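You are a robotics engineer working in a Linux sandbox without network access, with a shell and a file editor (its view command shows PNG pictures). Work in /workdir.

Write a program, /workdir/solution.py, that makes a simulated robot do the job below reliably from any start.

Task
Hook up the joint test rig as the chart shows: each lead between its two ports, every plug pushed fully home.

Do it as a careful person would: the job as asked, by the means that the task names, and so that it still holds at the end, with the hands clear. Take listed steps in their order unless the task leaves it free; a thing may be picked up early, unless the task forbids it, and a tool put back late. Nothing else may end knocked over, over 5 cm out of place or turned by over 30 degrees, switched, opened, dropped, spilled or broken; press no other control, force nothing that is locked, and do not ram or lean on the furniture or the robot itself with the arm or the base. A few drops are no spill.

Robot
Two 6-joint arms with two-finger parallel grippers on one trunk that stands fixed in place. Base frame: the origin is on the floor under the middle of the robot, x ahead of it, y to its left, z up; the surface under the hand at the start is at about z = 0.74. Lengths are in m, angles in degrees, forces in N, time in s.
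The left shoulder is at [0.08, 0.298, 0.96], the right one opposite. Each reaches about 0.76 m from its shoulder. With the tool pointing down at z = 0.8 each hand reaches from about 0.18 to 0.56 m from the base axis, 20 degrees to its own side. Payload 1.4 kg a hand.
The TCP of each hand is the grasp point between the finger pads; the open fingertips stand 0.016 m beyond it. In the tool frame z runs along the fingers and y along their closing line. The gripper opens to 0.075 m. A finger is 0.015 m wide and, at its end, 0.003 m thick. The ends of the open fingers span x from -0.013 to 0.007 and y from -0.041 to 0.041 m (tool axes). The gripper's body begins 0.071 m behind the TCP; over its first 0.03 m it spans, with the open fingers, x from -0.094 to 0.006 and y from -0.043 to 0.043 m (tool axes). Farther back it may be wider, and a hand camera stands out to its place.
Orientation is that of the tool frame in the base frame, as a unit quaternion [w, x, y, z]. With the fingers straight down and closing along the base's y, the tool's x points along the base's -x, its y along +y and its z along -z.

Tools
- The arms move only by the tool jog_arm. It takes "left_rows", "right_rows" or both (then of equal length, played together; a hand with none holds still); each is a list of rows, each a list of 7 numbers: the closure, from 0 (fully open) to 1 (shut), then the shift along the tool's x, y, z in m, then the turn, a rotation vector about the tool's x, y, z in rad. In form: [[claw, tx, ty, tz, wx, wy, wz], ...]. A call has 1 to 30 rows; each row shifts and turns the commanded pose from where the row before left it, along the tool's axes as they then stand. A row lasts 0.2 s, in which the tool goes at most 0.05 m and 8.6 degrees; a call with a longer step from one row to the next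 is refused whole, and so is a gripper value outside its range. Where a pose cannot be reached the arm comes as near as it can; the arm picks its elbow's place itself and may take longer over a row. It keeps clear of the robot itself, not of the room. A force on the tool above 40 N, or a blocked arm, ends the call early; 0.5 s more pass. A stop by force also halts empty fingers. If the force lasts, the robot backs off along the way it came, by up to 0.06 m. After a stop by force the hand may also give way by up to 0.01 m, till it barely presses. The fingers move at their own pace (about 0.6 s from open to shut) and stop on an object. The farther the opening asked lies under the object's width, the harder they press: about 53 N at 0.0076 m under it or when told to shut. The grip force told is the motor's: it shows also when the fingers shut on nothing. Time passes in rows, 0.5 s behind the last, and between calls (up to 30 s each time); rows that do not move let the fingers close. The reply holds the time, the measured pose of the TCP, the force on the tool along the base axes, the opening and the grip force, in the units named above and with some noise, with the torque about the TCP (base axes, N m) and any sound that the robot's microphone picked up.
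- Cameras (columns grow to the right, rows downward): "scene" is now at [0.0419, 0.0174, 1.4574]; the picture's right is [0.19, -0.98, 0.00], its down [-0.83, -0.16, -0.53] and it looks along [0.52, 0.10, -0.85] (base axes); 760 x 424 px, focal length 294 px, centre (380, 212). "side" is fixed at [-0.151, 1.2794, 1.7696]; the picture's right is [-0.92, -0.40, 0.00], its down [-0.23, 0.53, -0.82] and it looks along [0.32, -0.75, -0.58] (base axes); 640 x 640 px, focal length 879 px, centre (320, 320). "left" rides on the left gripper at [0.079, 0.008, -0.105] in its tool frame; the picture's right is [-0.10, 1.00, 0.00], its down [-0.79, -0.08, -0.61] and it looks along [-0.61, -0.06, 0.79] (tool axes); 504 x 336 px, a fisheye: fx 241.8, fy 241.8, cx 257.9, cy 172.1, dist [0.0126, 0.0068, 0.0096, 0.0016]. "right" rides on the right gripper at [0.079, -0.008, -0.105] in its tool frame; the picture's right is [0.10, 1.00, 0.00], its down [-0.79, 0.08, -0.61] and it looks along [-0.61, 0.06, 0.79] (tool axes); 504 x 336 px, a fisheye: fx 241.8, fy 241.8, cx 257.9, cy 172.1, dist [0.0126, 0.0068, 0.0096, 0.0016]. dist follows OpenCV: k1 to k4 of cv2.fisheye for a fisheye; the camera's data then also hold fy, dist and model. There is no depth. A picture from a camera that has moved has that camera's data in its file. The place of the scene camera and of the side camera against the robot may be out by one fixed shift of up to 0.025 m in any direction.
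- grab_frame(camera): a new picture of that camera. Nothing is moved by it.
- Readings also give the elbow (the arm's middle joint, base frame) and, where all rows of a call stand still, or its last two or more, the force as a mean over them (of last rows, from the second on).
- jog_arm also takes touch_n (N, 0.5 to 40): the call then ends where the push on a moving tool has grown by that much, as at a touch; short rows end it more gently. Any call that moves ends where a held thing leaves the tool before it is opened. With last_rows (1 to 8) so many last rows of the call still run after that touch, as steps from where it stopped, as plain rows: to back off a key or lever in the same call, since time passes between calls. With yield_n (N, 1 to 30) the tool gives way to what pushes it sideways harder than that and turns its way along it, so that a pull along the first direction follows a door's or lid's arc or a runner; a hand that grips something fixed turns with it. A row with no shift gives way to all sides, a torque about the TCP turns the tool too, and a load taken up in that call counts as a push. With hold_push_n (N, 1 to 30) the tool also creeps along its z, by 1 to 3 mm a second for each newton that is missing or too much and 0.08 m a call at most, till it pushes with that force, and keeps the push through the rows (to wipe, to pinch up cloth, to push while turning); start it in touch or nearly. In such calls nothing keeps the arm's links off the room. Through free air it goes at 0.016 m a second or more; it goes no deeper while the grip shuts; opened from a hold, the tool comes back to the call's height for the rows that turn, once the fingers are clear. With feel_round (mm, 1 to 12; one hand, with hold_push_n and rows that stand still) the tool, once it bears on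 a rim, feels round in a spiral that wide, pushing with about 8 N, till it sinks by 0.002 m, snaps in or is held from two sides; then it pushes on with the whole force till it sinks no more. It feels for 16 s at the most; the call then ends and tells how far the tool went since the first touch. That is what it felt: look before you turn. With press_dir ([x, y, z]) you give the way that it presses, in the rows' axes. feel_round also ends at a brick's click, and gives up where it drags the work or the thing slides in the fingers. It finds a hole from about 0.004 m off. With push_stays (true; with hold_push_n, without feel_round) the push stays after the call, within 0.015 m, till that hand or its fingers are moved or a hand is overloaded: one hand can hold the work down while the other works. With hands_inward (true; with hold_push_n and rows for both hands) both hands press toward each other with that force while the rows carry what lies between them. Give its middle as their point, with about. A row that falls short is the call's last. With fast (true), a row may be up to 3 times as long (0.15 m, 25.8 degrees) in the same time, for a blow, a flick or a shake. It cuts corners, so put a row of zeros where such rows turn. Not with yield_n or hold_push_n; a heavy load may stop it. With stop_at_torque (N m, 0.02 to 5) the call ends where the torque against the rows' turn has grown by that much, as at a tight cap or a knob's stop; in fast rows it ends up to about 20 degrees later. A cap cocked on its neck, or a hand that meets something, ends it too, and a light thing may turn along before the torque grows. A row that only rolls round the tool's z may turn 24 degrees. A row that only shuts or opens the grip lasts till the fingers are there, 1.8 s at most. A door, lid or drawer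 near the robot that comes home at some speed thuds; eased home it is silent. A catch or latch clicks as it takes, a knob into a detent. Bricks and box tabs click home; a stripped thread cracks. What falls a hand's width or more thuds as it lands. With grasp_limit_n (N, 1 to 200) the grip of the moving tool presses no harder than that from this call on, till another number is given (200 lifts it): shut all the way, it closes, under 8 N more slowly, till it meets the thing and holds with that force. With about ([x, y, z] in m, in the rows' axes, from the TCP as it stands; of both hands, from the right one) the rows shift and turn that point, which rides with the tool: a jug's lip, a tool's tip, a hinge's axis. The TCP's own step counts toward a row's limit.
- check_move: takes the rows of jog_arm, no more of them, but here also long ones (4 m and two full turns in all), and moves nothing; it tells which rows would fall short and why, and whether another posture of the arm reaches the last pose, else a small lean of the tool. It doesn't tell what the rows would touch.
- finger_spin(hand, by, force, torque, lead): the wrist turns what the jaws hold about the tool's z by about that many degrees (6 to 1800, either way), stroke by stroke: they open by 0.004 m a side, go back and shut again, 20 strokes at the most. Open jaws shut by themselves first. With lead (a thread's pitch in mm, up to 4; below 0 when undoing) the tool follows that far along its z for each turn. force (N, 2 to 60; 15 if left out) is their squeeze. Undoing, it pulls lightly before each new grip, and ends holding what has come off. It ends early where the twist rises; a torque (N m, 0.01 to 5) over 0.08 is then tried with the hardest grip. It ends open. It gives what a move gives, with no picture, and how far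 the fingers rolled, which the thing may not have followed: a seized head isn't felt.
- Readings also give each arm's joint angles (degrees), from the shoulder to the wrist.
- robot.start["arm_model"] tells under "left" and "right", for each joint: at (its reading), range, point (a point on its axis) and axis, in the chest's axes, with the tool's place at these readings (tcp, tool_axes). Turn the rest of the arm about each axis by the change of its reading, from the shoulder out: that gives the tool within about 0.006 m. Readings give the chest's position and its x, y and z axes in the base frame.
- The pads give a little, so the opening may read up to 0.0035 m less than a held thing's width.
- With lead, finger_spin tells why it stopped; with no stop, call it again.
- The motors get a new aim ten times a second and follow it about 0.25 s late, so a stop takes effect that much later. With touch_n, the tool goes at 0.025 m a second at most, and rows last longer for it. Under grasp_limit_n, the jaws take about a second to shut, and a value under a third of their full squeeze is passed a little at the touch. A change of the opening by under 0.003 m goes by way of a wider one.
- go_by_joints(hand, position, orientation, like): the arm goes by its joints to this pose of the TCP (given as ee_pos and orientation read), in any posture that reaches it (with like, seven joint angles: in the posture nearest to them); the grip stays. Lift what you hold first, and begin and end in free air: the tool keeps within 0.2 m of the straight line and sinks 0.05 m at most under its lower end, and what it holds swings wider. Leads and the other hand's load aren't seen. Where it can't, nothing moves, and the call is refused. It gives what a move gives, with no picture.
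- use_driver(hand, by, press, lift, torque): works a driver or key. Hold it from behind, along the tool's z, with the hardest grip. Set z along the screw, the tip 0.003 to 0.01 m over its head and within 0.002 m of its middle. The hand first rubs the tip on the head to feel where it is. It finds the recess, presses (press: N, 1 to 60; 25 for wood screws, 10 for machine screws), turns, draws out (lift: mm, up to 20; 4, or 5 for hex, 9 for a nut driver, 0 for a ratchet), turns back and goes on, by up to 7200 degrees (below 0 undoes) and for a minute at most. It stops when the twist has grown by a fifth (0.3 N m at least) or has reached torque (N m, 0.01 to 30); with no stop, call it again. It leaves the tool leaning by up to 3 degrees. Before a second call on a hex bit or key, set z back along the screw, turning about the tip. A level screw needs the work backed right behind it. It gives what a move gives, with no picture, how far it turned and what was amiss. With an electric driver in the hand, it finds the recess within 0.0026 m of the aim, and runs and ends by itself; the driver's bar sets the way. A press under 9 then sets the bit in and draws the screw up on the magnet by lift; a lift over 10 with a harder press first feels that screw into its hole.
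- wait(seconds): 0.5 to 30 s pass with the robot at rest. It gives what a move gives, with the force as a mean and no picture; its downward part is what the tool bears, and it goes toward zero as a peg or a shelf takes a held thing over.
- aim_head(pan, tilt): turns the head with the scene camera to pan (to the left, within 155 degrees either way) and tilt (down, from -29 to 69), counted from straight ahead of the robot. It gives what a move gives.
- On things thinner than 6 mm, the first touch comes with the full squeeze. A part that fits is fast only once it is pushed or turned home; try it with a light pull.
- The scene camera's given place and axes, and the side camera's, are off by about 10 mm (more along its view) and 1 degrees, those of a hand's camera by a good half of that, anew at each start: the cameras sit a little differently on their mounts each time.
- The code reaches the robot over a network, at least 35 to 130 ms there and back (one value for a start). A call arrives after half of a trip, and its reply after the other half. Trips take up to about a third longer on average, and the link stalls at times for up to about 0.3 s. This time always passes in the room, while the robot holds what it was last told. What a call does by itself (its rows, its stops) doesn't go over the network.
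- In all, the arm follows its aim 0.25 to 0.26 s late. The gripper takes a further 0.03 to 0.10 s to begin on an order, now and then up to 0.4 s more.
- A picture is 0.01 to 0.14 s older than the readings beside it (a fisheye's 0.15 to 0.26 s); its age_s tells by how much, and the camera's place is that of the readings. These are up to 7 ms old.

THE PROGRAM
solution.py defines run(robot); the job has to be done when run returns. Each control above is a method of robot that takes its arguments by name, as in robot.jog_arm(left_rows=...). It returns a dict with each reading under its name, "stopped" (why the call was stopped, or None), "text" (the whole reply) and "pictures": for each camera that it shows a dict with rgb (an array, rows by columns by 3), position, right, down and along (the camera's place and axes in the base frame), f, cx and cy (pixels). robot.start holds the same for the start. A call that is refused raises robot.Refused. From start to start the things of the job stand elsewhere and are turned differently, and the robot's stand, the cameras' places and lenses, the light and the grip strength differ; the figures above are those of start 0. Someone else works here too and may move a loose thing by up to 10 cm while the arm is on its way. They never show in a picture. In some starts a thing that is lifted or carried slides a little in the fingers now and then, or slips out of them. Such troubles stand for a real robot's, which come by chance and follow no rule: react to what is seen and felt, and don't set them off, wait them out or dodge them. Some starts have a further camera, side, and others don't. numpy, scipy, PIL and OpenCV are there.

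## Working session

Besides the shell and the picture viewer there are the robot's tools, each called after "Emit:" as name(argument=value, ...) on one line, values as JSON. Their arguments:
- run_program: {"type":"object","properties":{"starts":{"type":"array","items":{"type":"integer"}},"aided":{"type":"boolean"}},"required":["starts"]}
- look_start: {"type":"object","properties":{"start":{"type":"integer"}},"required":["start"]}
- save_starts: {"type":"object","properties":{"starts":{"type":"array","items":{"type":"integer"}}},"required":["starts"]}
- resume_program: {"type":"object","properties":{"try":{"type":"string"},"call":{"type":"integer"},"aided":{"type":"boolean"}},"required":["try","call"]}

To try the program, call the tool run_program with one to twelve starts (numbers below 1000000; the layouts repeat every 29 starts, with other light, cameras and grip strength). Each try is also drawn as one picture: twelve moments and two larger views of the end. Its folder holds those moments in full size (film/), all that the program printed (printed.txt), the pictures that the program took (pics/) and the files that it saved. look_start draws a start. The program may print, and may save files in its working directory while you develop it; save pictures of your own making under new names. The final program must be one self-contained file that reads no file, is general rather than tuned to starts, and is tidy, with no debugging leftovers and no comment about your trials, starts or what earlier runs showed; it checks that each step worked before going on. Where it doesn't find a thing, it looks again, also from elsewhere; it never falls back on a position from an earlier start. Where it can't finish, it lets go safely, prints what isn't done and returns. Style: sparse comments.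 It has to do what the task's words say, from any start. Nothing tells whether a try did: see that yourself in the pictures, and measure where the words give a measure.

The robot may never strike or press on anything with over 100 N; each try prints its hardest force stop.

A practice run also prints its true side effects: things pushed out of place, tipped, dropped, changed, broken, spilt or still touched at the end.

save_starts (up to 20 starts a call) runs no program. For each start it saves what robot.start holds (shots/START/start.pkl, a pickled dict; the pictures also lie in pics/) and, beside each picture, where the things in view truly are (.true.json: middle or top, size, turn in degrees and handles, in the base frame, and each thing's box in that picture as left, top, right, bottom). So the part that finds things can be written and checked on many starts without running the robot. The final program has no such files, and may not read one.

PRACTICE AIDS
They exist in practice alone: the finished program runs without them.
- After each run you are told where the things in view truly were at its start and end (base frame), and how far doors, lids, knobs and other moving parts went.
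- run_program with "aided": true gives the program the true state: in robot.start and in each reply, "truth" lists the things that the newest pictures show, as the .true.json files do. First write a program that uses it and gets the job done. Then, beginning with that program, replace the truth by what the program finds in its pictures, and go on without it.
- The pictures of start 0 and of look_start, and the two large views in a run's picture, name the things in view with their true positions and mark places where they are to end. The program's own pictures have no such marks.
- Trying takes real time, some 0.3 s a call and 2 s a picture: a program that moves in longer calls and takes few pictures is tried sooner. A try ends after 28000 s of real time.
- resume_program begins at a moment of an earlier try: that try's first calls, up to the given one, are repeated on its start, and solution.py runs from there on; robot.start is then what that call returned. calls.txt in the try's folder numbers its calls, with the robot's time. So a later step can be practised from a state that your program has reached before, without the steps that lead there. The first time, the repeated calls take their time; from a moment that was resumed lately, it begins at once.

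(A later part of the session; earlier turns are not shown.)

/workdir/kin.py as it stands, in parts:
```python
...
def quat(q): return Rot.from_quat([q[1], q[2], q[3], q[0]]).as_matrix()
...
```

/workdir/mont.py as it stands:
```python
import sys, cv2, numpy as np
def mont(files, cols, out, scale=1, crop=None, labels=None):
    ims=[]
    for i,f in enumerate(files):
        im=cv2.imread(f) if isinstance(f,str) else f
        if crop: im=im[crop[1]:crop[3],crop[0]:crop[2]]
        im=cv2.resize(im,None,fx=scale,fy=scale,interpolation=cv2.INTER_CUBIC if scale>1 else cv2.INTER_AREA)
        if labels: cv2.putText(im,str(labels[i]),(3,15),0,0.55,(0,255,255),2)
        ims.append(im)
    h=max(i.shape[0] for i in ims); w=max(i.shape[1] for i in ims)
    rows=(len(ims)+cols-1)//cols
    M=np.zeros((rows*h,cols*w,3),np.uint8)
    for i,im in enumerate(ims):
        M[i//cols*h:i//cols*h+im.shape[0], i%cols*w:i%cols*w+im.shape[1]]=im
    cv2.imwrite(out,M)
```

View /workdir/v/a.png

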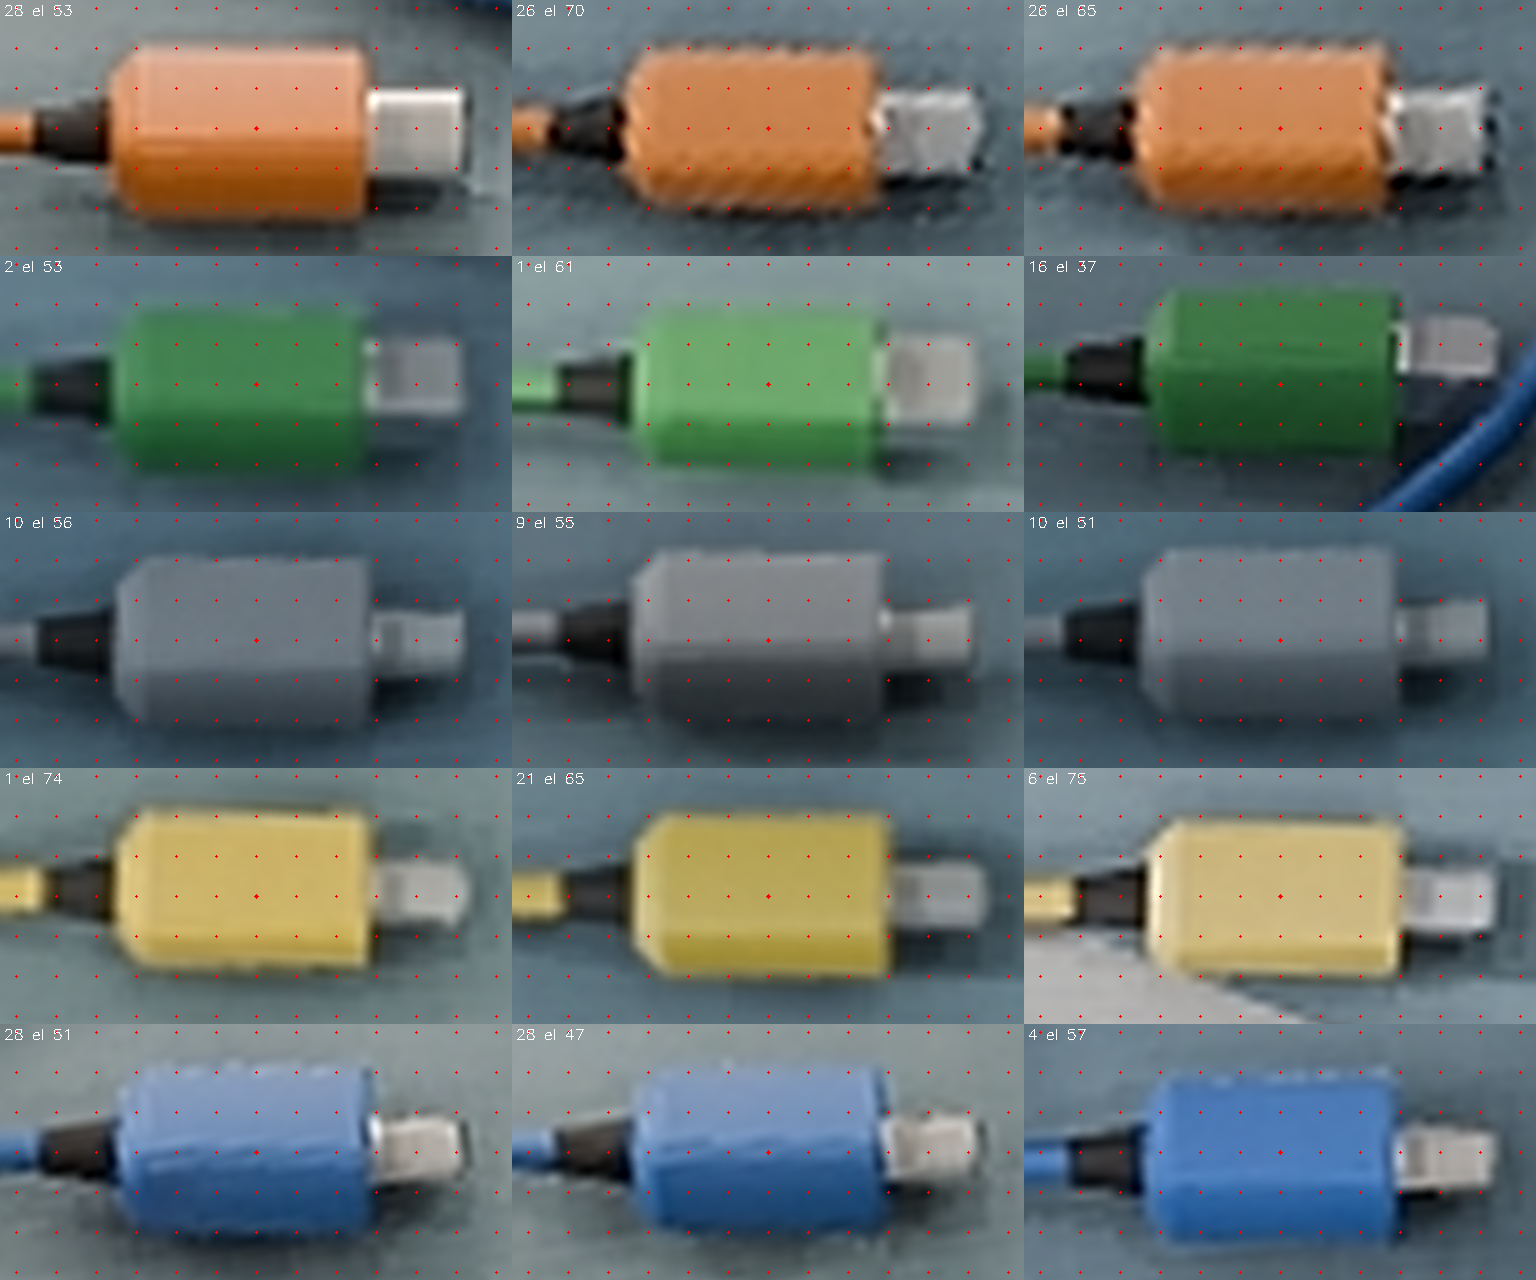

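```bash
mkdir -p /workdir/src; cd /workdir; cat > src/a_base.py <<'E'
"""Hooks up the joint test rig: five leads, ten plugs, guided by the hand cameras."""
import itertools

import cv2
import numpy as np
from scipy.spatial.transform import Rotation

MM = 0.001
DEG = np.pi / 180
TABLE_Z = 0.74


# ---------------------------------------------------------------- geometry

def rotation(vector):
    return Rotation.from_rotvec(vector).as_matrix()


def rotation_vector(matrix):
    return Rotation.from_matrix(matrix).as_rotvec()


def pose(position=(0, 0, 0), axes=np.eye(3)):
    result = np.eye(4)
    result[:3, :3], result[:3, 3] = axes, position
    return result


def flat_pose(x, y, z, yaw):
    return pose((x, y, z), rotation([0, 0, yaw]))


def small_pose(step):
    return pose(step[:3], rotation(step[3:]))


def pose_step(T):
    return np.r_[T[:3, 3], rotation_vector(T[:3, :3])]


def inverse(T):
    return pose(-T[:3, :3].T @ T[:3, 3], T[:3, :3].T)


def apply(T, points):
    return np.asarray(points) @ T[:3, :3].T + T[:3, 3]


def unit(vectors):
    return vectors / np.maximum(np.linalg.norm(vectors, axis=-1, keepdims=True), 1e-12)


def yaw_of(T):
    return np.arctan2(T[1, 0], T[0, 0])


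def wrap(angle):
    return (angle + np.pi) % (2 * np.pi) - np.pi


def along_line(a, b, spacing, margin=0.0):
    """Points on a segment, and its direction at each."""
    a, b = np.array(a, float), np.array(b, float)
    length = np.linalg.norm(b - a)
    count = max(2, int((length - 2 * margin) / spacing) + 1)
    way = (b - a) / length
    return a + np.linspace(margin, length - margin, count)[:, None] * way, np.tile(way, (count, 1))


# ---------------------------------------------------------------- pictures

class Picture:
    def __init__(self, data):
        self.raw = data['rgb']
        self.rgb = cv2.GaussianBlur(self.raw.astype(np.float32), (0, 0), 0.6)
        self.height, self.width = self.raw.shape[:2]
        self.focal = np.array([data['f'], data.get('fy', data['f'])])
        self.centre = np.array([data['cx'], data['cy']]) - 0.5
        self.dist = data.get('dist') if data.get('model') == 'fisheye' else None
        axes = np.column_stack([data['right'], data['down'], data['along']])
        self.given = pose(data['position'], Rotation.from_matrix(axes).as_matrix())
        self.free = np.zeros((self.height, self.width), np.uint8)
        self.free[2:-2, 2:-2] = 1
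        if self.dist is not None:
            rows, columns = np.indices(self.free.shape)
            self.free[np.hypot(columns - self.centre[0], rows - self.centre[1]) > 1.06 * self.focal[0]] = 0

    def _bend(self, angle):
        return angle * np.polyval([*self.dist[::-1], 1], angle * angle)

    def project(self, points):
        """Pixels of points given in the camera's frame."""
        if self.dist is None:
            return self.centre + self.focal * points[..., :2] / np.maximum(points[..., 2:], 1e-3)
        radius = np.maximum(np.hypot(points[..., 0], points[..., 1]), 1e-9)
        scale = self._bend(np.arctan2(radius, points[..., 2])) / radius
        return self.centre + self.focal * points[..., :2] * scale[..., None]

    def rays(self, pixels):
        flat = (np.asarray(pixels) - self.centre) / self.focal
        if self.dist is None:
            return unit(np.concatenate([flat, np.ones_like(flat[..., :1])], -1))
        radius = np.maximum(np.linalg.norm(flat, axis=-1, keepdims=True), 1e-9)
        table = np.linspace(0, 1.5, 600)
        angle = np.interp(radius, self._bend(table), table)
        return np.concatenate([flat / radius * np.sin(angle), np.cos(angle)], -1)

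    def sample(self, pixels, image=None, mode=cv2.INTER_LINEAR):
        image = self.rgb if image is None else image
        flat = np.clip(pixels, -9, 9999).reshape(-1, 2).astype(np.float32)
        padded = np.zeros((-(-max(len(flat), 1) // 256) * 256, 2), np.float32)
        padded[:len(flat)] = flat
        values = cv2.remap(image, padded.reshape(-1, 256, 2), None, mode)
        return values.reshape(-1, *image.shape[2:])[:len(flat)].reshape(pixels.shape[:-1] + image.shape[2:])

    def is_free(self, pixels):
        return self.sample(pixels, self.free, cv2.INTER_NEAREST) > 0

    def normals(self, points, ways):
        """Pixels of edge points, and the edges' normals in the picture."""
        pixels = self.project(points)
        way = unit(self.project(points + 1e-4 * ways) - pixels)
        return pixels, np.column_stack([way[:, 1], -way[:, 0]])

    def seek_edges(self, pixels, normals, contrast, reach):
        """Offsets along the normals to the best edge, and its strength.

        contrast is the expected change of colour along each normal; zero accepts any."""
        offsets = np.arange(-reach - 1, reach + 1.1, 0.5)
        across = np.column_stack([-normals[:, 1], normals[:, 0]])
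        line = pixels[:, None] + offsets[:, None] * normals[:, None]
        colour = sum(self.sample(line + k * across[:, None]) for k in (-1, 0, 1)) / 3
        change = (colour[:, 3:] - colour[:, :-3]) / (colour.mean(1, keepdims=True) + 20)
        offsets = (offsets[3:] + offsets[:-3]) / 2
        known = np.any(contrast != 0, axis=1)[:, None]
        strength = np.where(known, np.einsum('nsc,nc->ns', change, unit(contrast)), np.linalg.norm(change, axis=2))
        peaks = np.zeros_like(strength)
        inner = strength[:, 1:-1]
        peaks[:, 1:-1] = np.where((inner >= strength[:, :-2]) & (inner > strength[:, 2:]), np.maximum(inner, 0), 0)
        best = np.clip(np.argmax(peaks * np.exp(-0.5 * (offsets / reach) ** 2), axis=1), 1, len(offsets) - 2)
        rows = np.arange(len(best))
        a, b, c = strength[rows, best - 1], strength[rows, best], strength[rows, best + 1]
        shift = np.clip(0.5 * (a - c) / np.minimum(a - 2 * b + c, -1e-6), -1, 1)
        return offsets[best] + 0.5 * shift, peaks[rows, best] * self.is_free(pixels)


class Marks:
    """Model points, each with the line in the picture on which it was found."""

    def __init__(self):
        self.points, self.pixels, self.normals = np.zeros((0, 3)), np.zeros((0, 2)), np.zeros((0, 2))
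        self.sigmas = np.zeros(0)

    def add(self, points, pixels, normals, sigma):
        self.points = np.vstack([self.points, points])
        self.pixels = np.vstack([self.pixels, pixels])
        self.normals = np.vstack([self.normals, normals])
        self.sigmas = np.r_[self.sigmas, np.broadcast_to(sigma, len(points))]

    def add_edges(self, picture, T, points, ways, contrast, reach, sigma, least=0.04):
        pixels, normals = picture.normals(apply(T, points), ways @ T[:3, :3].T)
        offsets, strength = picture.seek_edges(pixels, normals, contrast, reach)
        keep = strength > least
        sigmas = sigma * (1 + least / np.maximum(strength, least))
        self.add(points[keep], (pixels + offsets[:, None] * normals)[keep], normals[keep], sigmas[keep])

    def errors(self, picture, T):
        return np.sum((picture.project(apply(T, self.points)) - self.pixels) * self.normals, axis=1)

    def solve(self, picture, model, x, prior, cutoff):
        """Robust fit of x, where model(x) is the model's pose in the camera and x has the covariance prior."""
        information = np.linalg.inv(prior)
        total = information
        for _ in range(3):
            error = self.errors(picture, model(x))
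            slope = np.column_stack([(self.errors(picture, model(x + step)) - error) / 1e-5
                                     for step in 1e-5 * np.eye(len(x))])
            weight = np.clip(1 - (error / cutoff) ** 2, 0, 1) ** 2 / self.sigmas ** 2
            total = information + slope.T @ (slope * weight[:, None])
            x = x - np.linalg.solve(total, slope.T @ (weight * error) + information @ x)
        return x, np.linalg.inv(total)
E
cat > src/b_rig.py <<'E'


# ---------------------------------------------------------------- the rig
# Rig frame: origin at the foot of the drive's face, x into the rig, y to the left, z up.

PORT_Z = 32 * MM
PORTS = {'MOTOR': 0.2645, 'ENCODER': 0.2195, 'BRAKE': 0.1745, 'X1': 0.088, 'X2': 0.044, 'X3': 0.0,
         'X4': -0.044, 'X5': -0.088, 'STOP': -0.182, 'SUPPLY': -0.279}
CHART = {'orange': ('X1', 'MOTOR'), 'green': ('X2', 'ENCODER'), 'grey': ('X3', 'BRAKE'),
         'yellow': ('X4', 'STOP'), 'blue': ('X5', 'SUPPLY')}
LEAD_OF = {port: colour for colour, ports in CHART.items() for port in ports}
HOLES = {'orange': (6.0, 6.0), 'green': (6.5, 4.5), 'grey': (4.5, 4.5), 'yellow': (4.5, 4.5), 'blue': (4.5, 4.5)}
LABEL_OFFSET = np.array([0, 3.6, 20.0]) * MM

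# Units as (middle y, width, depth, height, colour).
UNITS = [(0.2195, 0.142, 0.080, 0.061, (165, 162, 158)), (0.0, 0.226, 0.080, 0.061, (42, 44, 48)),
         (-0.182, 0.068, 0.068, 0.062, (150, 122, 25)), (-0.279, 0.072, 0.080, 0.069, (105, 113, 118))]
MAT_COLOUR = (85, 110, 120)
BUTTON = np.array([0.034, -0.182, 0.082])


def port_point(name):
    return np.array([0, PORTS[name], PORT_Z])


def rig_edges():
    points, ways = [], []
    for y, width, depth, height, _ in UNITS:
        left, right = y + width / 2, y - width / 2
        lines = [((0, left, 0), (0, right, 0))]
        for side in (left, right):
            lines += [((0, side, 0), (0, side, height)), ((0, side, 0), (depth, side, 0)),
                      ((0, side, height), (depth, side, height)), ((depth, side, 0), (depth, side, height))]
        for a, b in lines:
            p, w = along_line(a, b, 5 * MM, 5 * MM)
            points.append(p)
            ways.append(w)
    return np.vstack(points), np.vstack(ways)


def cast_on_rig(origin, rays):
    """Index of the unit that each ray meets first (len(UNITS) for none), and how far it goes."""
    found, nearest = np.full(len(rays), len(UNITS)), np.full(len(rays), np.inf)
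    rays = np.where(np.abs(rays) < 1e-9, 1e-9, rays)
    for index, (y, width, depth, height, _) in enumerate(UNITS):
        a = (np.array([0, y - width / 2, 0]) - origin) / rays
        b = (np.array([depth, y + width / 2, height]) - origin) / rays
        enter, leave = np.minimum(a, b).max(1), np.maximum(a, b).min(1)
        hit = (enter < leave) & (enter > 0) & (enter < nearest)
        found[hit], nearest[hit] = index, enter[hit]
    return found, nearest


def rig_outline(picture, camera):
    """The rig's edges that show a change of colour from this camera pose."""
    points, ways = rig_edges()
    T = inverse(camera)
    pixels, normals = picture.normals(apply(T, points), ways @ T[:3, :3].T)
    sides = [cast_on_rig(camera[:3, 3], picture.rays(pixels + k * normals) @ camera[:3, :3].T) for k in (-1.5, 1.5)]
    distance = np.linalg.norm(points - camera[:3, 3], axis=1)
    keep = (sides[0][0] != sides[1][0]) & (np.minimum(sides[0][1], sides[1][1]) > distance - 8 * MM)
    colours = np.log(np.array([u[4] for u in UNITS] + [MAT_COLOUR]) + 20.0)
    return points[keep], ways[keep], (colours[sides[1][0]] - colours[sides[0][0]])[keep]


def face_pattern(kind, name, y, z):
    """Brightness of a port or of its label's X, at offsets in mm from its middle."""
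    if kind == 'label':
        stroke = np.minimum(np.abs(y * 0.8 - z * 0.6), np.abs(y * 0.8 + z * 0.6))
        return np.clip(1.3 - stroke, 0, 1) * np.clip(4.6 - np.abs(z), 0, 1)
    half_width, half_height = HOLES[LEAD_OF[name]]
    if half_width == half_height:
        outside = np.hypot(y, z) - half_width
    else:
        outside = np.maximum(np.abs(y) - half_width, np.abs(z) - half_height)
    if name.startswith('X'):
        return np.exp(-0.5 * ((outside - 0.4) / 0.6) ** 2) - 0.3 * np.clip(-outside, 0, 1)
    return np.clip(outside + 0.5, 0, 1)


def seek_on_face(picture, camera, kind, name, reach):
    """Finds a port or a label within reach (pixels) of its expected place: (model point, found point, match)."""
    middle = port_point(name) + (LABEL_OFFSET if kind == 'label' else 0)
    T = inverse(camera)
    probe = picture.project(apply(T, middle + np.array([[0, 0, 0], [0, MM, 0], [0, 0, MM]])))
    scale = np.linalg.norm(probe[1:] - probe[0], axis=1)
    if scale.min() < 0.3:
        return None
    half = np.array([4.5, 6.0]) if kind == 'label' else np.array(HOLES[LEAD_OF[name]]) + 3
    size, margin = np.round(2 * half).astype(int), np.ceil(2 * reach / scale).astype(int) + 1
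    y, z = np.meshgrid(*[np.arange(-n, n + 1) / 2 for n in size + margin])
    pixels = picture.project(apply(T, middle + MM * np.stack([0 * y, y, z], -1)))
    inner = (slice(margin[1], -margin[1]), slice(margin[0], -margin[0]))
    if picture.is_free(pixels[inner]).mean() < 0.9:
        return None
    pattern = face_pattern(kind, name, y, z).astype(np.float32)
    pattern = cv2.GaussianBlur(pattern, (0, 0), sigmaX=1.8 / scale[0], sigmaY=1.8 / scale[1])[inner]
    match = cv2.matchTemplate(picture.sample(pixels).mean(2), pattern, cv2.TM_CCOEFF_NORMED)
    row, column = np.unravel_index(np.argmax(match), match.shape)
    if not (0 < row < match.shape[0] - 1 and 0 < column < match.shape[1] - 1):
        return None
    shift = [(a - c) / min(2 * (a - 2 * b + c), -1e-9)
             for a, b, c in (match[row, column - 1:column + 2], match[row - 1:row + 2, column])]
    offset = (np.array([column, row]) + shift - margin) / 2
    return middle, middle + MM * np.r_[0, offset], match[row, column]


def rig_marks(picture, camera, taken, reach):
    marks = Marks()
    T = inverse(camera)
    marks.add_edges(picture, T, *rig_outline(picture, camera), reach, 2.0)
    features = [('port', name) for name in PORTS if name not in taken]
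    features += [('label', name) for name in PORTS if name.startswith('X')]
    for kind, name in features:
        found = seek_on_face(picture, camera, kind, name, reach)
        if found and found[2] > 0.65:
            pixel = picture.project(apply(T, found[1]))
            marks.add([found[0]] * 2, [pixel] * 2, np.eye(2), 0.3 if kind == 'port' else 0.5)
    return marks


def search_rig(picture, camera, steps):
    """Of the given changes of the camera's pose, the one under which the rig's outline fits best."""
    points, ways, contrast = rig_outline(picture, camera)
    T = inverse(camera)
    local = apply(T, points)
    _, normals = picture.normals(local, ways @ T[:3, :3].T)
    turns = Rotation.from_rotvec(steps[:, 3:]).as_matrix()
    pixels = picture.project(np.einsum('kni,kij->knj', local - steps[:, None, :3], turns))
    soft = np.log(cv2.GaussianBlur(picture.rgb, (0, 0), 1.2) + 20)
    change = picture.sample(pixels + 2.5 * normals, soft) - picture.sample(pixels - 2.5 * normals, soft)
    size = np.linalg.norm(contrast, axis=1)
    fit = 1 - np.linalg.norm(change - 0.8 * contrast, axis=2) / (0.8 * size)
    score = (np.clip(fit, 0, 1) * np.minimum(size, 1) * picture.is_free(pixels)).sum(1)
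    return steps[np.argmax(score)]


def fit_rig(picture, camera, prior, taken=()):
    """Change of the camera's pose (in its own axes) that fits the rig, its covariance and the share of marks met."""
    spread = np.sqrt(np.diag(prior))
    x = np.zeros(6)
    if picture.focal[0] * (spread[3:].max() + spread[:3].max() / 0.2) > 3:
        rng = np.random.default_rng(0)
        for scale in (1.3, 0.4, 0.15):
            steps = x + scale * rng.multivariate_normal(np.zeros(6), prior, 700)
            steps[0] = x
            x = pose_step(small_pose(x) @ small_pose(search_rig(picture, camera @ small_pose(x), steps - x)))

    def model(step):
        return inverse(camera @ small_pose(step))

    for reach, cutoff in ((6, 7.0), (4, 4.0), (2.5, 2.0), (2, 1.5)):
        marks = rig_marks(picture, camera @ small_pose(x), taken, reach)
        x, covariance = marks.solve(picture, model, x, prior, cutoff)
    good = np.abs(marks.errors(picture, model(x))) < 1.2
    return x, covariance, np.sum(good / marks.sigmas)
E
cat > lib.py <<'E'
import glob, pickle, json, sys, time
exec(''.join(open(f).read() for f in sorted(glob.glob('/workdir/src/*.py'))))
from mont import mont
np.set_printoptions(suppress=True, linewidth=200, precision=2)
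def start(i): return pickle.load(open(f'/workdir/shots/{i}/start.pkl','rb'))
def truth(i):
    th={}
    for f in glob.glob(f'/workdir/shots/{i}/pics/*.true.json'):
        for t in json.load(open(f))['things']: th[(t['name'],tuple(t['centre']))]=t
    return list(th.values())
def canvas(pic,s=2): return cv2.resize(pic.raw[...,::-1],None,fx=s,fy=s,interpolation=cv2.INTER_CUBIC)
def dots(im,px,c,s=2,r=1):
    for p in np.atleast_2d(px):
        if np.all(np.abs(p)<3000): cv2.circle(im,tuple(np.round(((p+.5)*s-.5)*16).astype(int).tolist()),r*16,c,-1,cv2.LINE_AA,4)
def draw_rig(im,pic,cam,s=2,taken=()):
    m=rig_marks(pic,cam,taken,2); T=inverse(cam)
    dots(im,pic.project(apply(T,rig_outline(pic,cam)[0])),(255,0,255),s)
    e=np.abs(m.errors(pic,T)); dots(im,m.pixels[e<1.2],(0,255,0),s); dots(im,m.pixels[e>=1.2],(0,0,255),s)
    dots(im,pic.project(apply(T,np.array([port_point(n) for n in PORTS]))),(255,255,0),s)
def load_pic(path):
    d=json.load(open(path[:-4]+'.json')); d={k:(np.array(v) if isinstance(v,list) else v) for k,v in d.items()}
    d['rgb']=cv2.imread(path)[...,::-1].copy(); return d
E
cat > t1.py <<'E'
from lib import *
log=pickle.load(open('runs/004_start3/log.pkl','rb'))
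rig=flat_pose(0.55,0.0,TABLE_Z,0)
ims=[]
for c,r,L,R in log:
    if c not in('left','right'): continue
    pic=Picture(r['pictures'][c]); cam=inverse(rig)@pic.given
    t=time.time()
    x,cov,n=fit_rig(pic,cam,np.diag([0.012]*3+[0.05]*3)**2)
    cam2=cam@small_pose(x)
    print(c,x[:3]*1000,x[3:]/DEG,np.sqrt(np.diag(cov))*1000,round(n),round(time.time()-t,2))
    im=canvas(pic); draw_rig(im,pic,cam2); ims.append(im[::-1,::-1][100:520])
mont([ims[i] for i in (0,1,2,3,4,5,6,7)],2,'v/a.png')
E
python3 t1.py
```

```text
left [ 4.12 -0.03 -5.08] [ 0.44  1.54 -0.94] [ 3.02  9.39  2.99 25.69  8.84  3.68] 50 0.61
left [ -9.22 -10.3    7.4 ] [ 0.61  0.   -1.3 ] [ 0.81  2.32  0.59 10.31  3.2   1.21] 119 0.51
left [ -5.59 -14.1    9.44] [-0.95 -0.96 -1.37] [ 5.75  4.03  1.93 20.96 30.68  3.75] 53 0.52
left [ -3.38 -11.32  16.9 ] [-2.1  -0.71 -1.15] [0.32 1.59 0.16 9.06 1.41 0.98] 134 0.61
left [ 22.82 -13.62   4.06] [-2.59  0.39 -1.7 ] [ 4.81  4.29  0.66 21.59 11.69  4.11] 31 0.54
right [-8.7  -2.45  5.22] [-0.73 -1.28  1.1 ] [ 0.75  3.36  0.47 10.3   1.97  1.1 ] 165 0.73
right [-6.09 -6.43 -3.2 ] [ 0.52 -1.65  1.19] [0.55 2.25 0.41 9.5  1.81 0.95] 126 0.64
right [ -6.36 -10.96  -3.27] [-1.14 -2.24  1.04] [ 0.79  2.55  0.66 12.55  3.45  1.2 ] 105 0.61
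right [-3.44 -7.01  6.89] [-0.7  -1.75  1.41] [ 1.07  2.72  2.42 13.55  8.7   2.72] 62 0.53
right [-11.1  -21.63   0.86] [-5.67 -1.36  1.14] [ 1.57  3.12  2.13 15.71  9.82  1.91] 54 0.54
right [ -7.32 -11.69   0.04] [-2.67 -2.25  1.24] [ 0.77  2.42  1.53 12.48  5.42  1.5 ] 79 0.53
right [-24.57 -10.09  22.72] [-2.79  4.65  0.98] [ 0.83  2.76  1.39 16.45  6.2   2.75] 44 0.56
```

View /workdir/v/a.png

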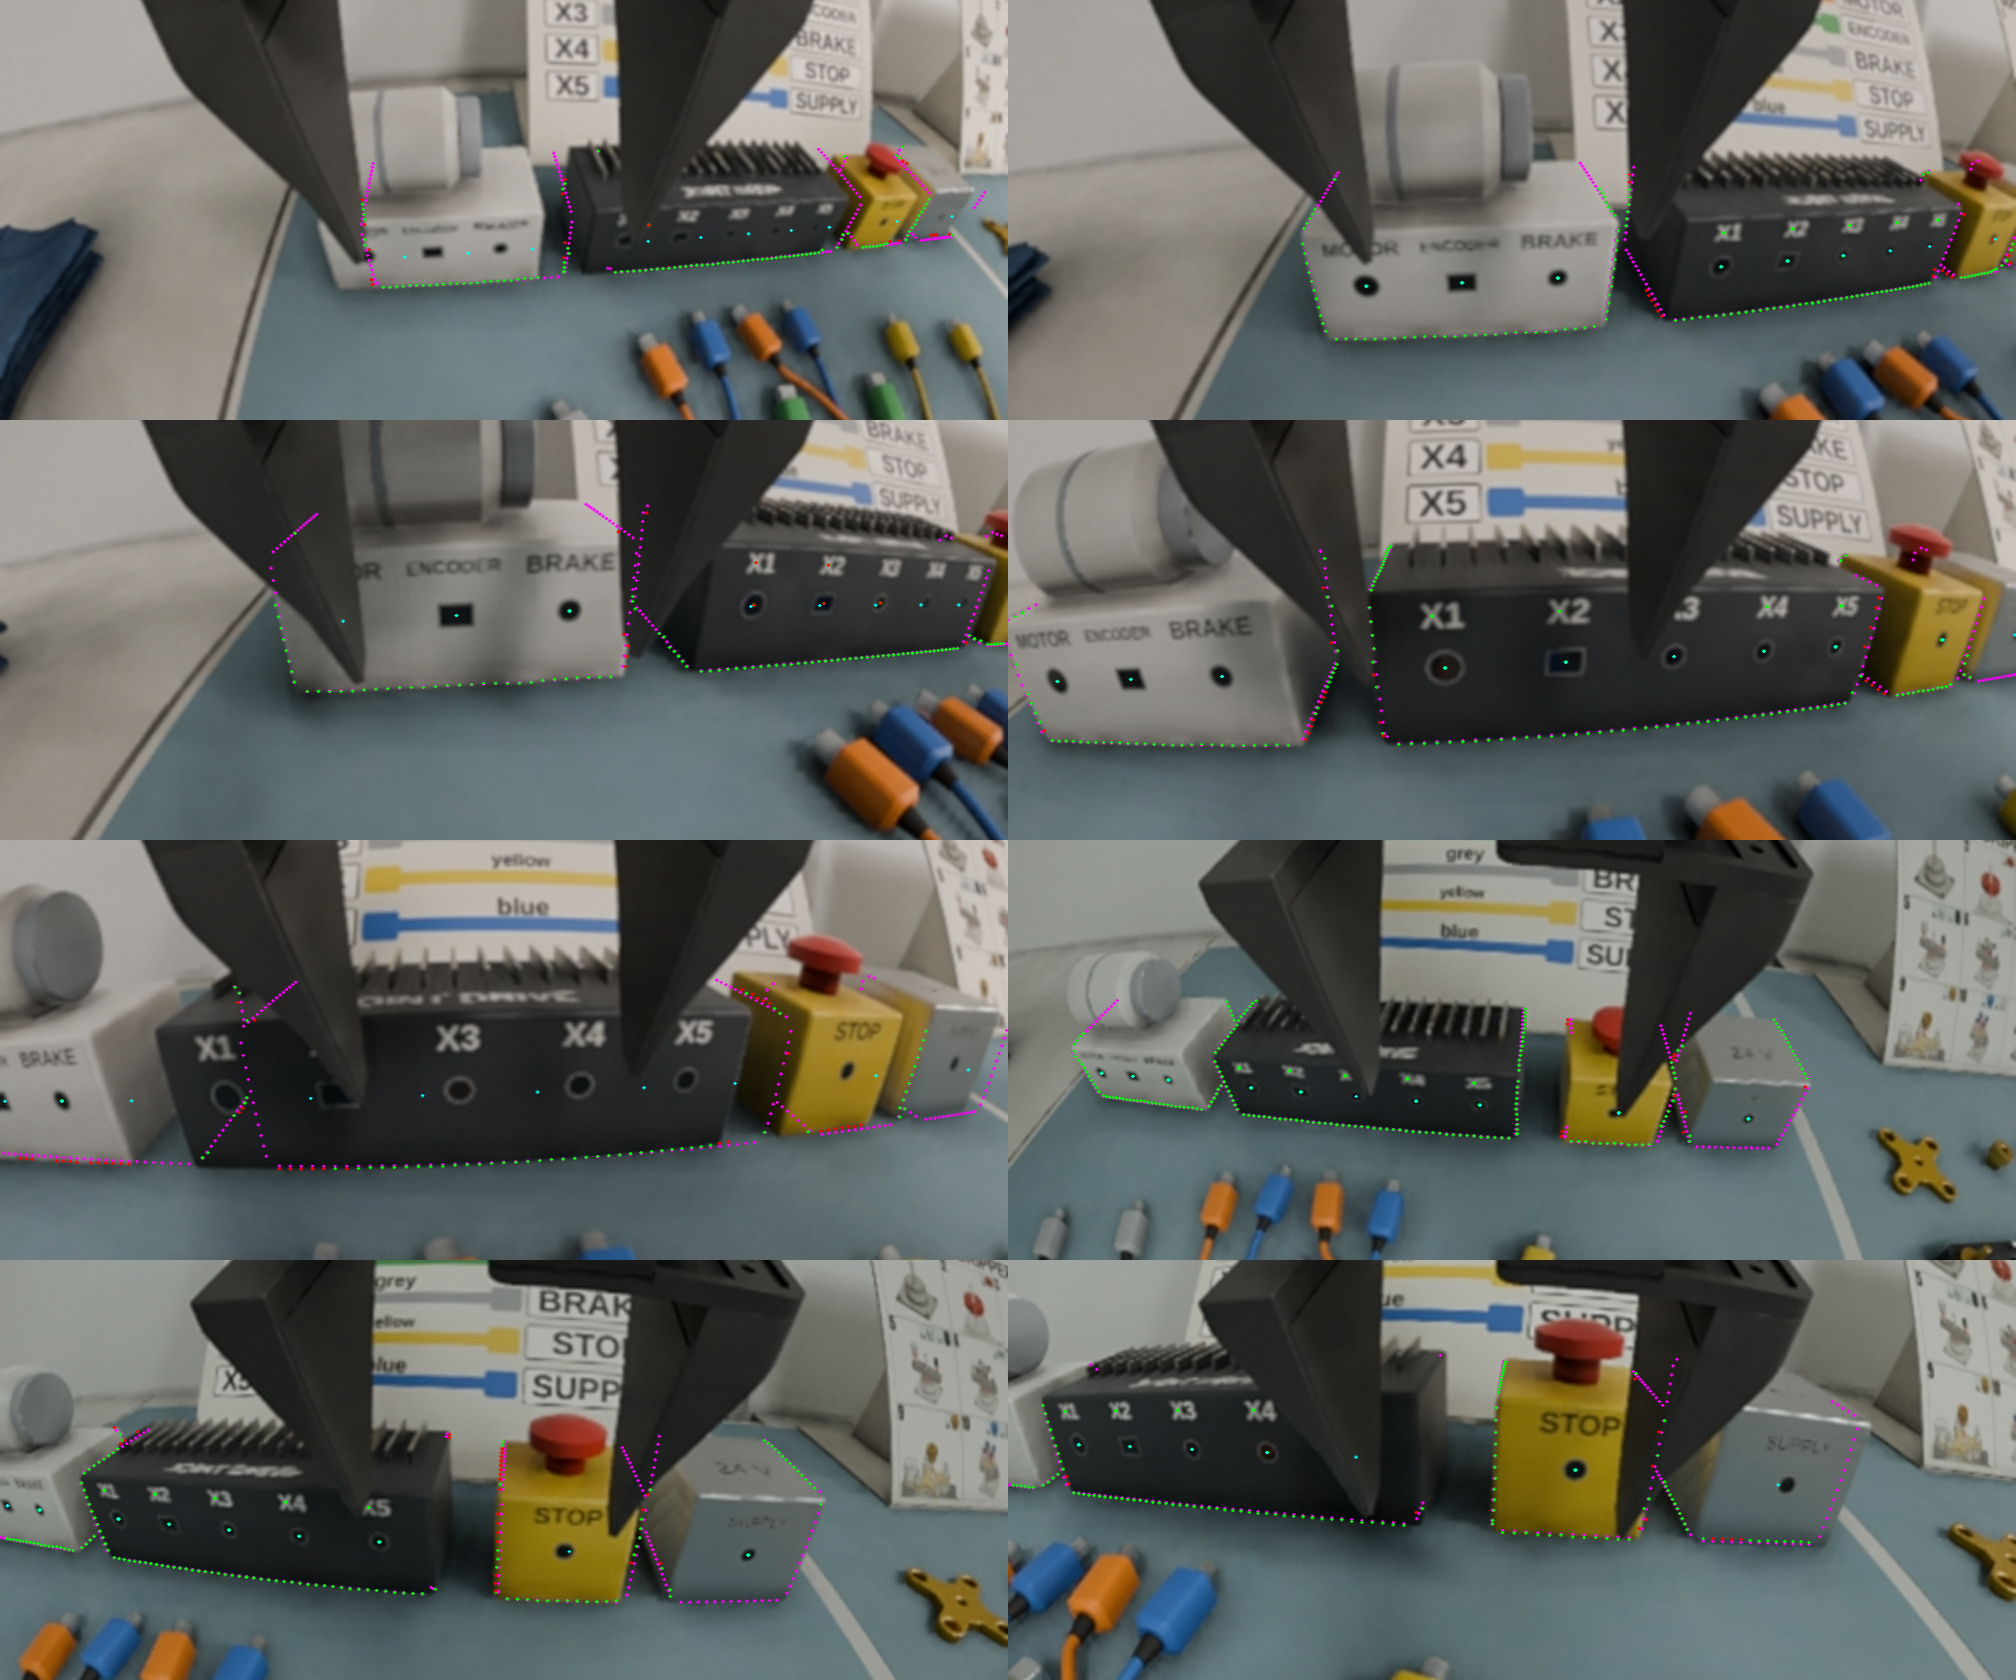

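```bash
cd /workdir; cat > t2.py <<'E'
from lib import *
from kin import quat
s=5
out=[]
for side in ('left','right'):
    acc=[0,0,0]; Xs=[]
    for i in range(29):
        st=start(i); pic=Picture(st['pictures'][side]); tool=pose(st[side+'_ee_pos'],quat(st[side+'_orientation']))
        X=inverse(tool)@pic.given; Xs.append(pose_step(X))
        A,B=np.meshgrid(np.arange(-70,70,1/s),np.arange(-70,30,1/s))
        C,D=np.meshgrid(np.arange(-40,20,1/s),np.arange(-70,30,1/s))
        for k,P in enumerate([np.stack([0*A+7,A,B],-1),np.stack([C,0*C-37.5,D],-1),np.stack([C,0*C+37.5,D],-1)]):
            acc[k]=acc[k]+pic.sample(pic.project(apply(inverse(X),P*MM)))/29
    print(side,np.mean(Xs,0).round(5).tolist(),np.std(Xs,0)*1000)
    row=[]
    for k,a in enumerate(acc):
        im=(255*(a[...,::-1]/255)**0.5*1.2).clip(0,255).astype('u1').copy(); x0=-70 if k==0 else -40
        for g in range(x0,70,10):
            for h in range(-70,30,10): cv2.circle(im,((g-x0)*s,(h+70)*s),1+2*(g==0 and h==0),(0,0,255),-1)
        row.append(im)
    out.append(np.hstack(row))
cv2.imwrite('v/a.png',np.vstack(out))
E
python3 t2.py
```

```text
left [0.07927, 0.00777, -0.10499, -0.49647, -0.54788, 1.60158] [0.91 0.86 0.52 1.32 1.34 1.33]
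right [0.07923, -0.00782, -0.10461, -0.53378, -0.48421, 1.4154] [0.36 0.35 0.14 1.45 1.12 1.34]
```

View /workdir/v/a.png

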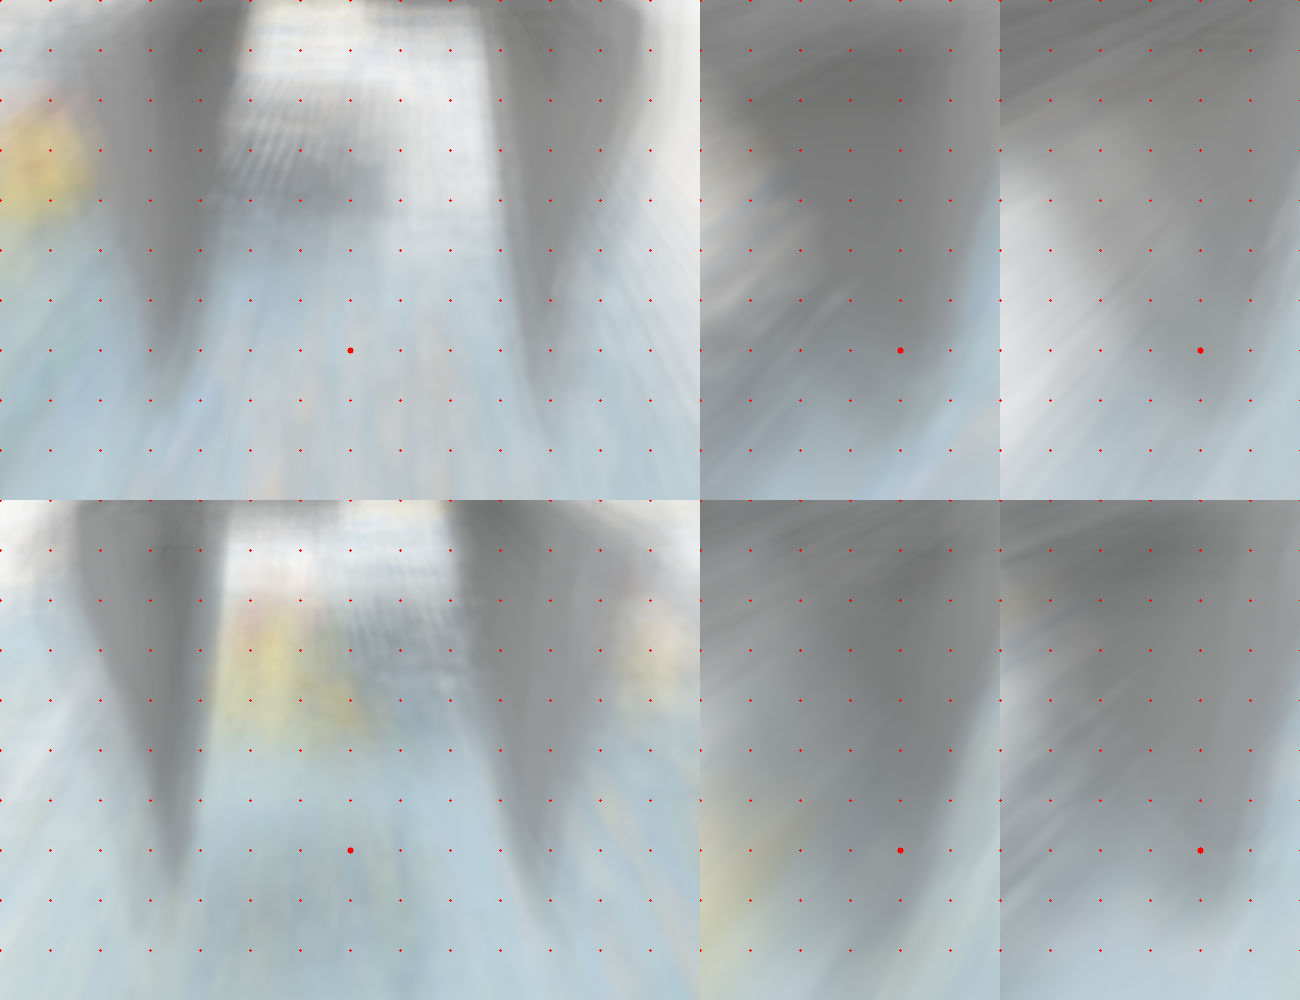

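```bash
cd /workdir; cat > t3.py <<'E'
from lib import *
from kin import quat
from scipy.optimize import least_squares
ZS=np.array([0,-12,-24,-36,-48.])
par=np.array([7,16, 2.5,5.5,9,12.5,16, -4,-14.5,-25,-37,-52.])  # xb, zt, thickness, front x
def outline(par,w):
    P=[];W=[]
    for s in (1,-1):
        xb,zt=par[:2]
        poly=[(xb,s*(w/2+t),zt+z) for t,z in zip(par[2:7][::-1],ZS[::-1])]+[(xb,s*w/2,zt)]+[(x,s*w/2,zt+z) for x,z in zip(par[7:12],ZS)]
        for k,(a,b) in enumerate(zip(poly[:-1],poly[1:])):
            a,b=np.array(a),np.array(b); n=1 if k==4 else 2 if k==5 else 4
            for f in (np.arange(n)+.5)/n: P.append(a+f*(b-a)); W.append(unit(b-a)*s)
    return np.array(P)*MM,np.array(W)
NOM={'left':pose((0.0792,0.0078,-0.1048),rotation([-0.49647,-0.54788,1.60158])),'right':pose((0.0792,-0.0078,-0.1048),rotation([-0.53378,-0.48421,1.4154]))}
data=[]
for i in range(29):
    st=start(i)
    for side in NOM: data.append([Picture(st['pictures'][side]),side,st[side+'_gripper_width']*1000,np.zeros(6)])
log=pickle.load(open('runs/004_start3/log.pkl','rb'))
def model(side,x): return inverse(small_pose(np.r_[x[:3],0,0,0])@NOM[side]@small_pose(np.r_[0,0,0,x[3:]]))
prior=np.diag([.004]*3+[.01]*3)**2
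g=np.array(list(itertools.product(np.arange(-12,13,1.5),repeat=3)))*MM
for d in data:
    pic,side,w,x=d; P,W=outline(par,w); T=model(side,x); _,n=pic.normals(apply(T,P),W@T[:3,:3].T)
    px=pic.project(apply(T,P[None]-g[:,None])); L=np.log(pic.rgb.mean(2)+20)
    sc=np.clip(pic.sample(px-2*n,L)-pic.sample(px+2*n,L),0,.5).sum(1)-((g/.004)**2).sum(1)*.1
    sc2=np.clip(pic.sample(px+2*n,L)-pic.sample(px-2*n,L),0,.5).sum(1)-((g/.004)**2).sum(1)*.1
    if d is data[0]: print(sc.max(),sc2.max()); sign=-1 if sc.max()>sc2.max() else 1
    d[3]=np.r_[g[np.argmax(sc if sign<0 else sc2)],0,0,0]
for reach in (5,4,3,2,2):
    obs=[]
    for d in data:
        pic,side,w,x=d; P,W=outline(par,w); T=model(side,x); px,n=pic.normals(apply(T,P),W@T[:3,:3].T)
        off,s=pic.seek_edges(px,n,sign*np.ones((len(P),3)),reach); obs.append((px+off[:,None]*n,n,s>.15))
    # joint Gauss-Newton
    for it in range(3):
        N=len(par)+6*len(data); H=np.zeros((N,N)); b=np.zeros(N); E=[]
        for k,(d,(q,n,ok)) in enumerate(zip(data,obs)):
            pic,side,w,x=d
            f=lambda z:np.sum((pic.project(apply(model(side,z[12:]),outline(z[:12],w)[0]))-q)*n,1)[ok]
            z=np.r_[par,x]; e=f(z); st=np.r_[[1e-2]*12,[1e-5]*6]
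            J=np.column_stack([(f(z+st[j]*np.eye(18)[j])-e)/st[j] for j in range(18)])
            wt=np.clip(1-(e/(reach*.8))**2,0,1)**2/.5**2; ix=np.r_[0:12,12+6*k:18+6*k]
            H[np.ix_(ix,ix)]+=J.T@(J*wt[:,None]); b[ix]+=J.T@(wt*e); E+=list(e)
            H[np.ix_(ix[12:],ix[12:])]+=np.linalg.inv(prior); b[ix[12:]]+=np.linalg.inv(prior)@x
        H[:12,:12]+=np.eye(12)*.01
        s=-np.linalg.solve(H,b); par=par+s[:12]
        for k,d in enumerate(data): d[3]=d[3]+s[12+6*k:18+6*k]
    print(reach,par,np.median(np.abs(E)),len(E))
print(np.sqrt(np.diag(np.linalg.inv(H)))[:12])
X=np.array([d[3] for d in data]); print(X.mean(0)*1000,X.std(0)*1000,np.abs(X).max(0)*1000)
ims=[]
for d in data[:6]:
    pic,side,w,x=d; im=canvas(pic,3); dots(im,pic.project(apply(model(side,x),outline(par,w)[0])),(0,255,0),3); ims.append(im[400:,200:1400])
mont(ims,3,'v/a.png',0.55)
E
python3 t3.py
```

```text
24.499511337280275 5.124732971191406
5 [  6.65  14.67   2.44   4.3    6.42  11.38  16.2   -5.04 -15.92 -23.92 -29.25 -35.63] 0.20090563419740004 3569
4 [  6.21  14.56   2.46   4.73   6.61  10.97  16.13  -5.23 -16.2  -24.29 -31.58 -39.22] 0.1745628035871404 3610
3 [  6.3   14.57   2.45   4.72   6.59  10.92  16.09  -5.14 -16.05 -24.11 -31.55 -39.39] 0.16933136756657916 3565
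2 [  6.25  14.51   2.45   4.72   6.6   10.93  16.1   -5.21 -16.09 -24.1  -31.54 -39.48] 0.1615586057562286 3507
2 [  6.25  14.5    2.45   4.72   6.6   10.93  16.1   -5.21 -16.09 -24.11 -31.54 -39.48] 0.16136354648068357 3504
[0.54 0.54 0.05 0.04 0.05 0.07 0.09 0.57 0.55 0.54 0.54 0.54]
[-0.   -0.71  0.    2.71  1.54  0.39] [4.26 3.45 5.23 5.34 4.87 6.44] [ 8.06  9.09 12.58 15.28 14.3  15.72]
```

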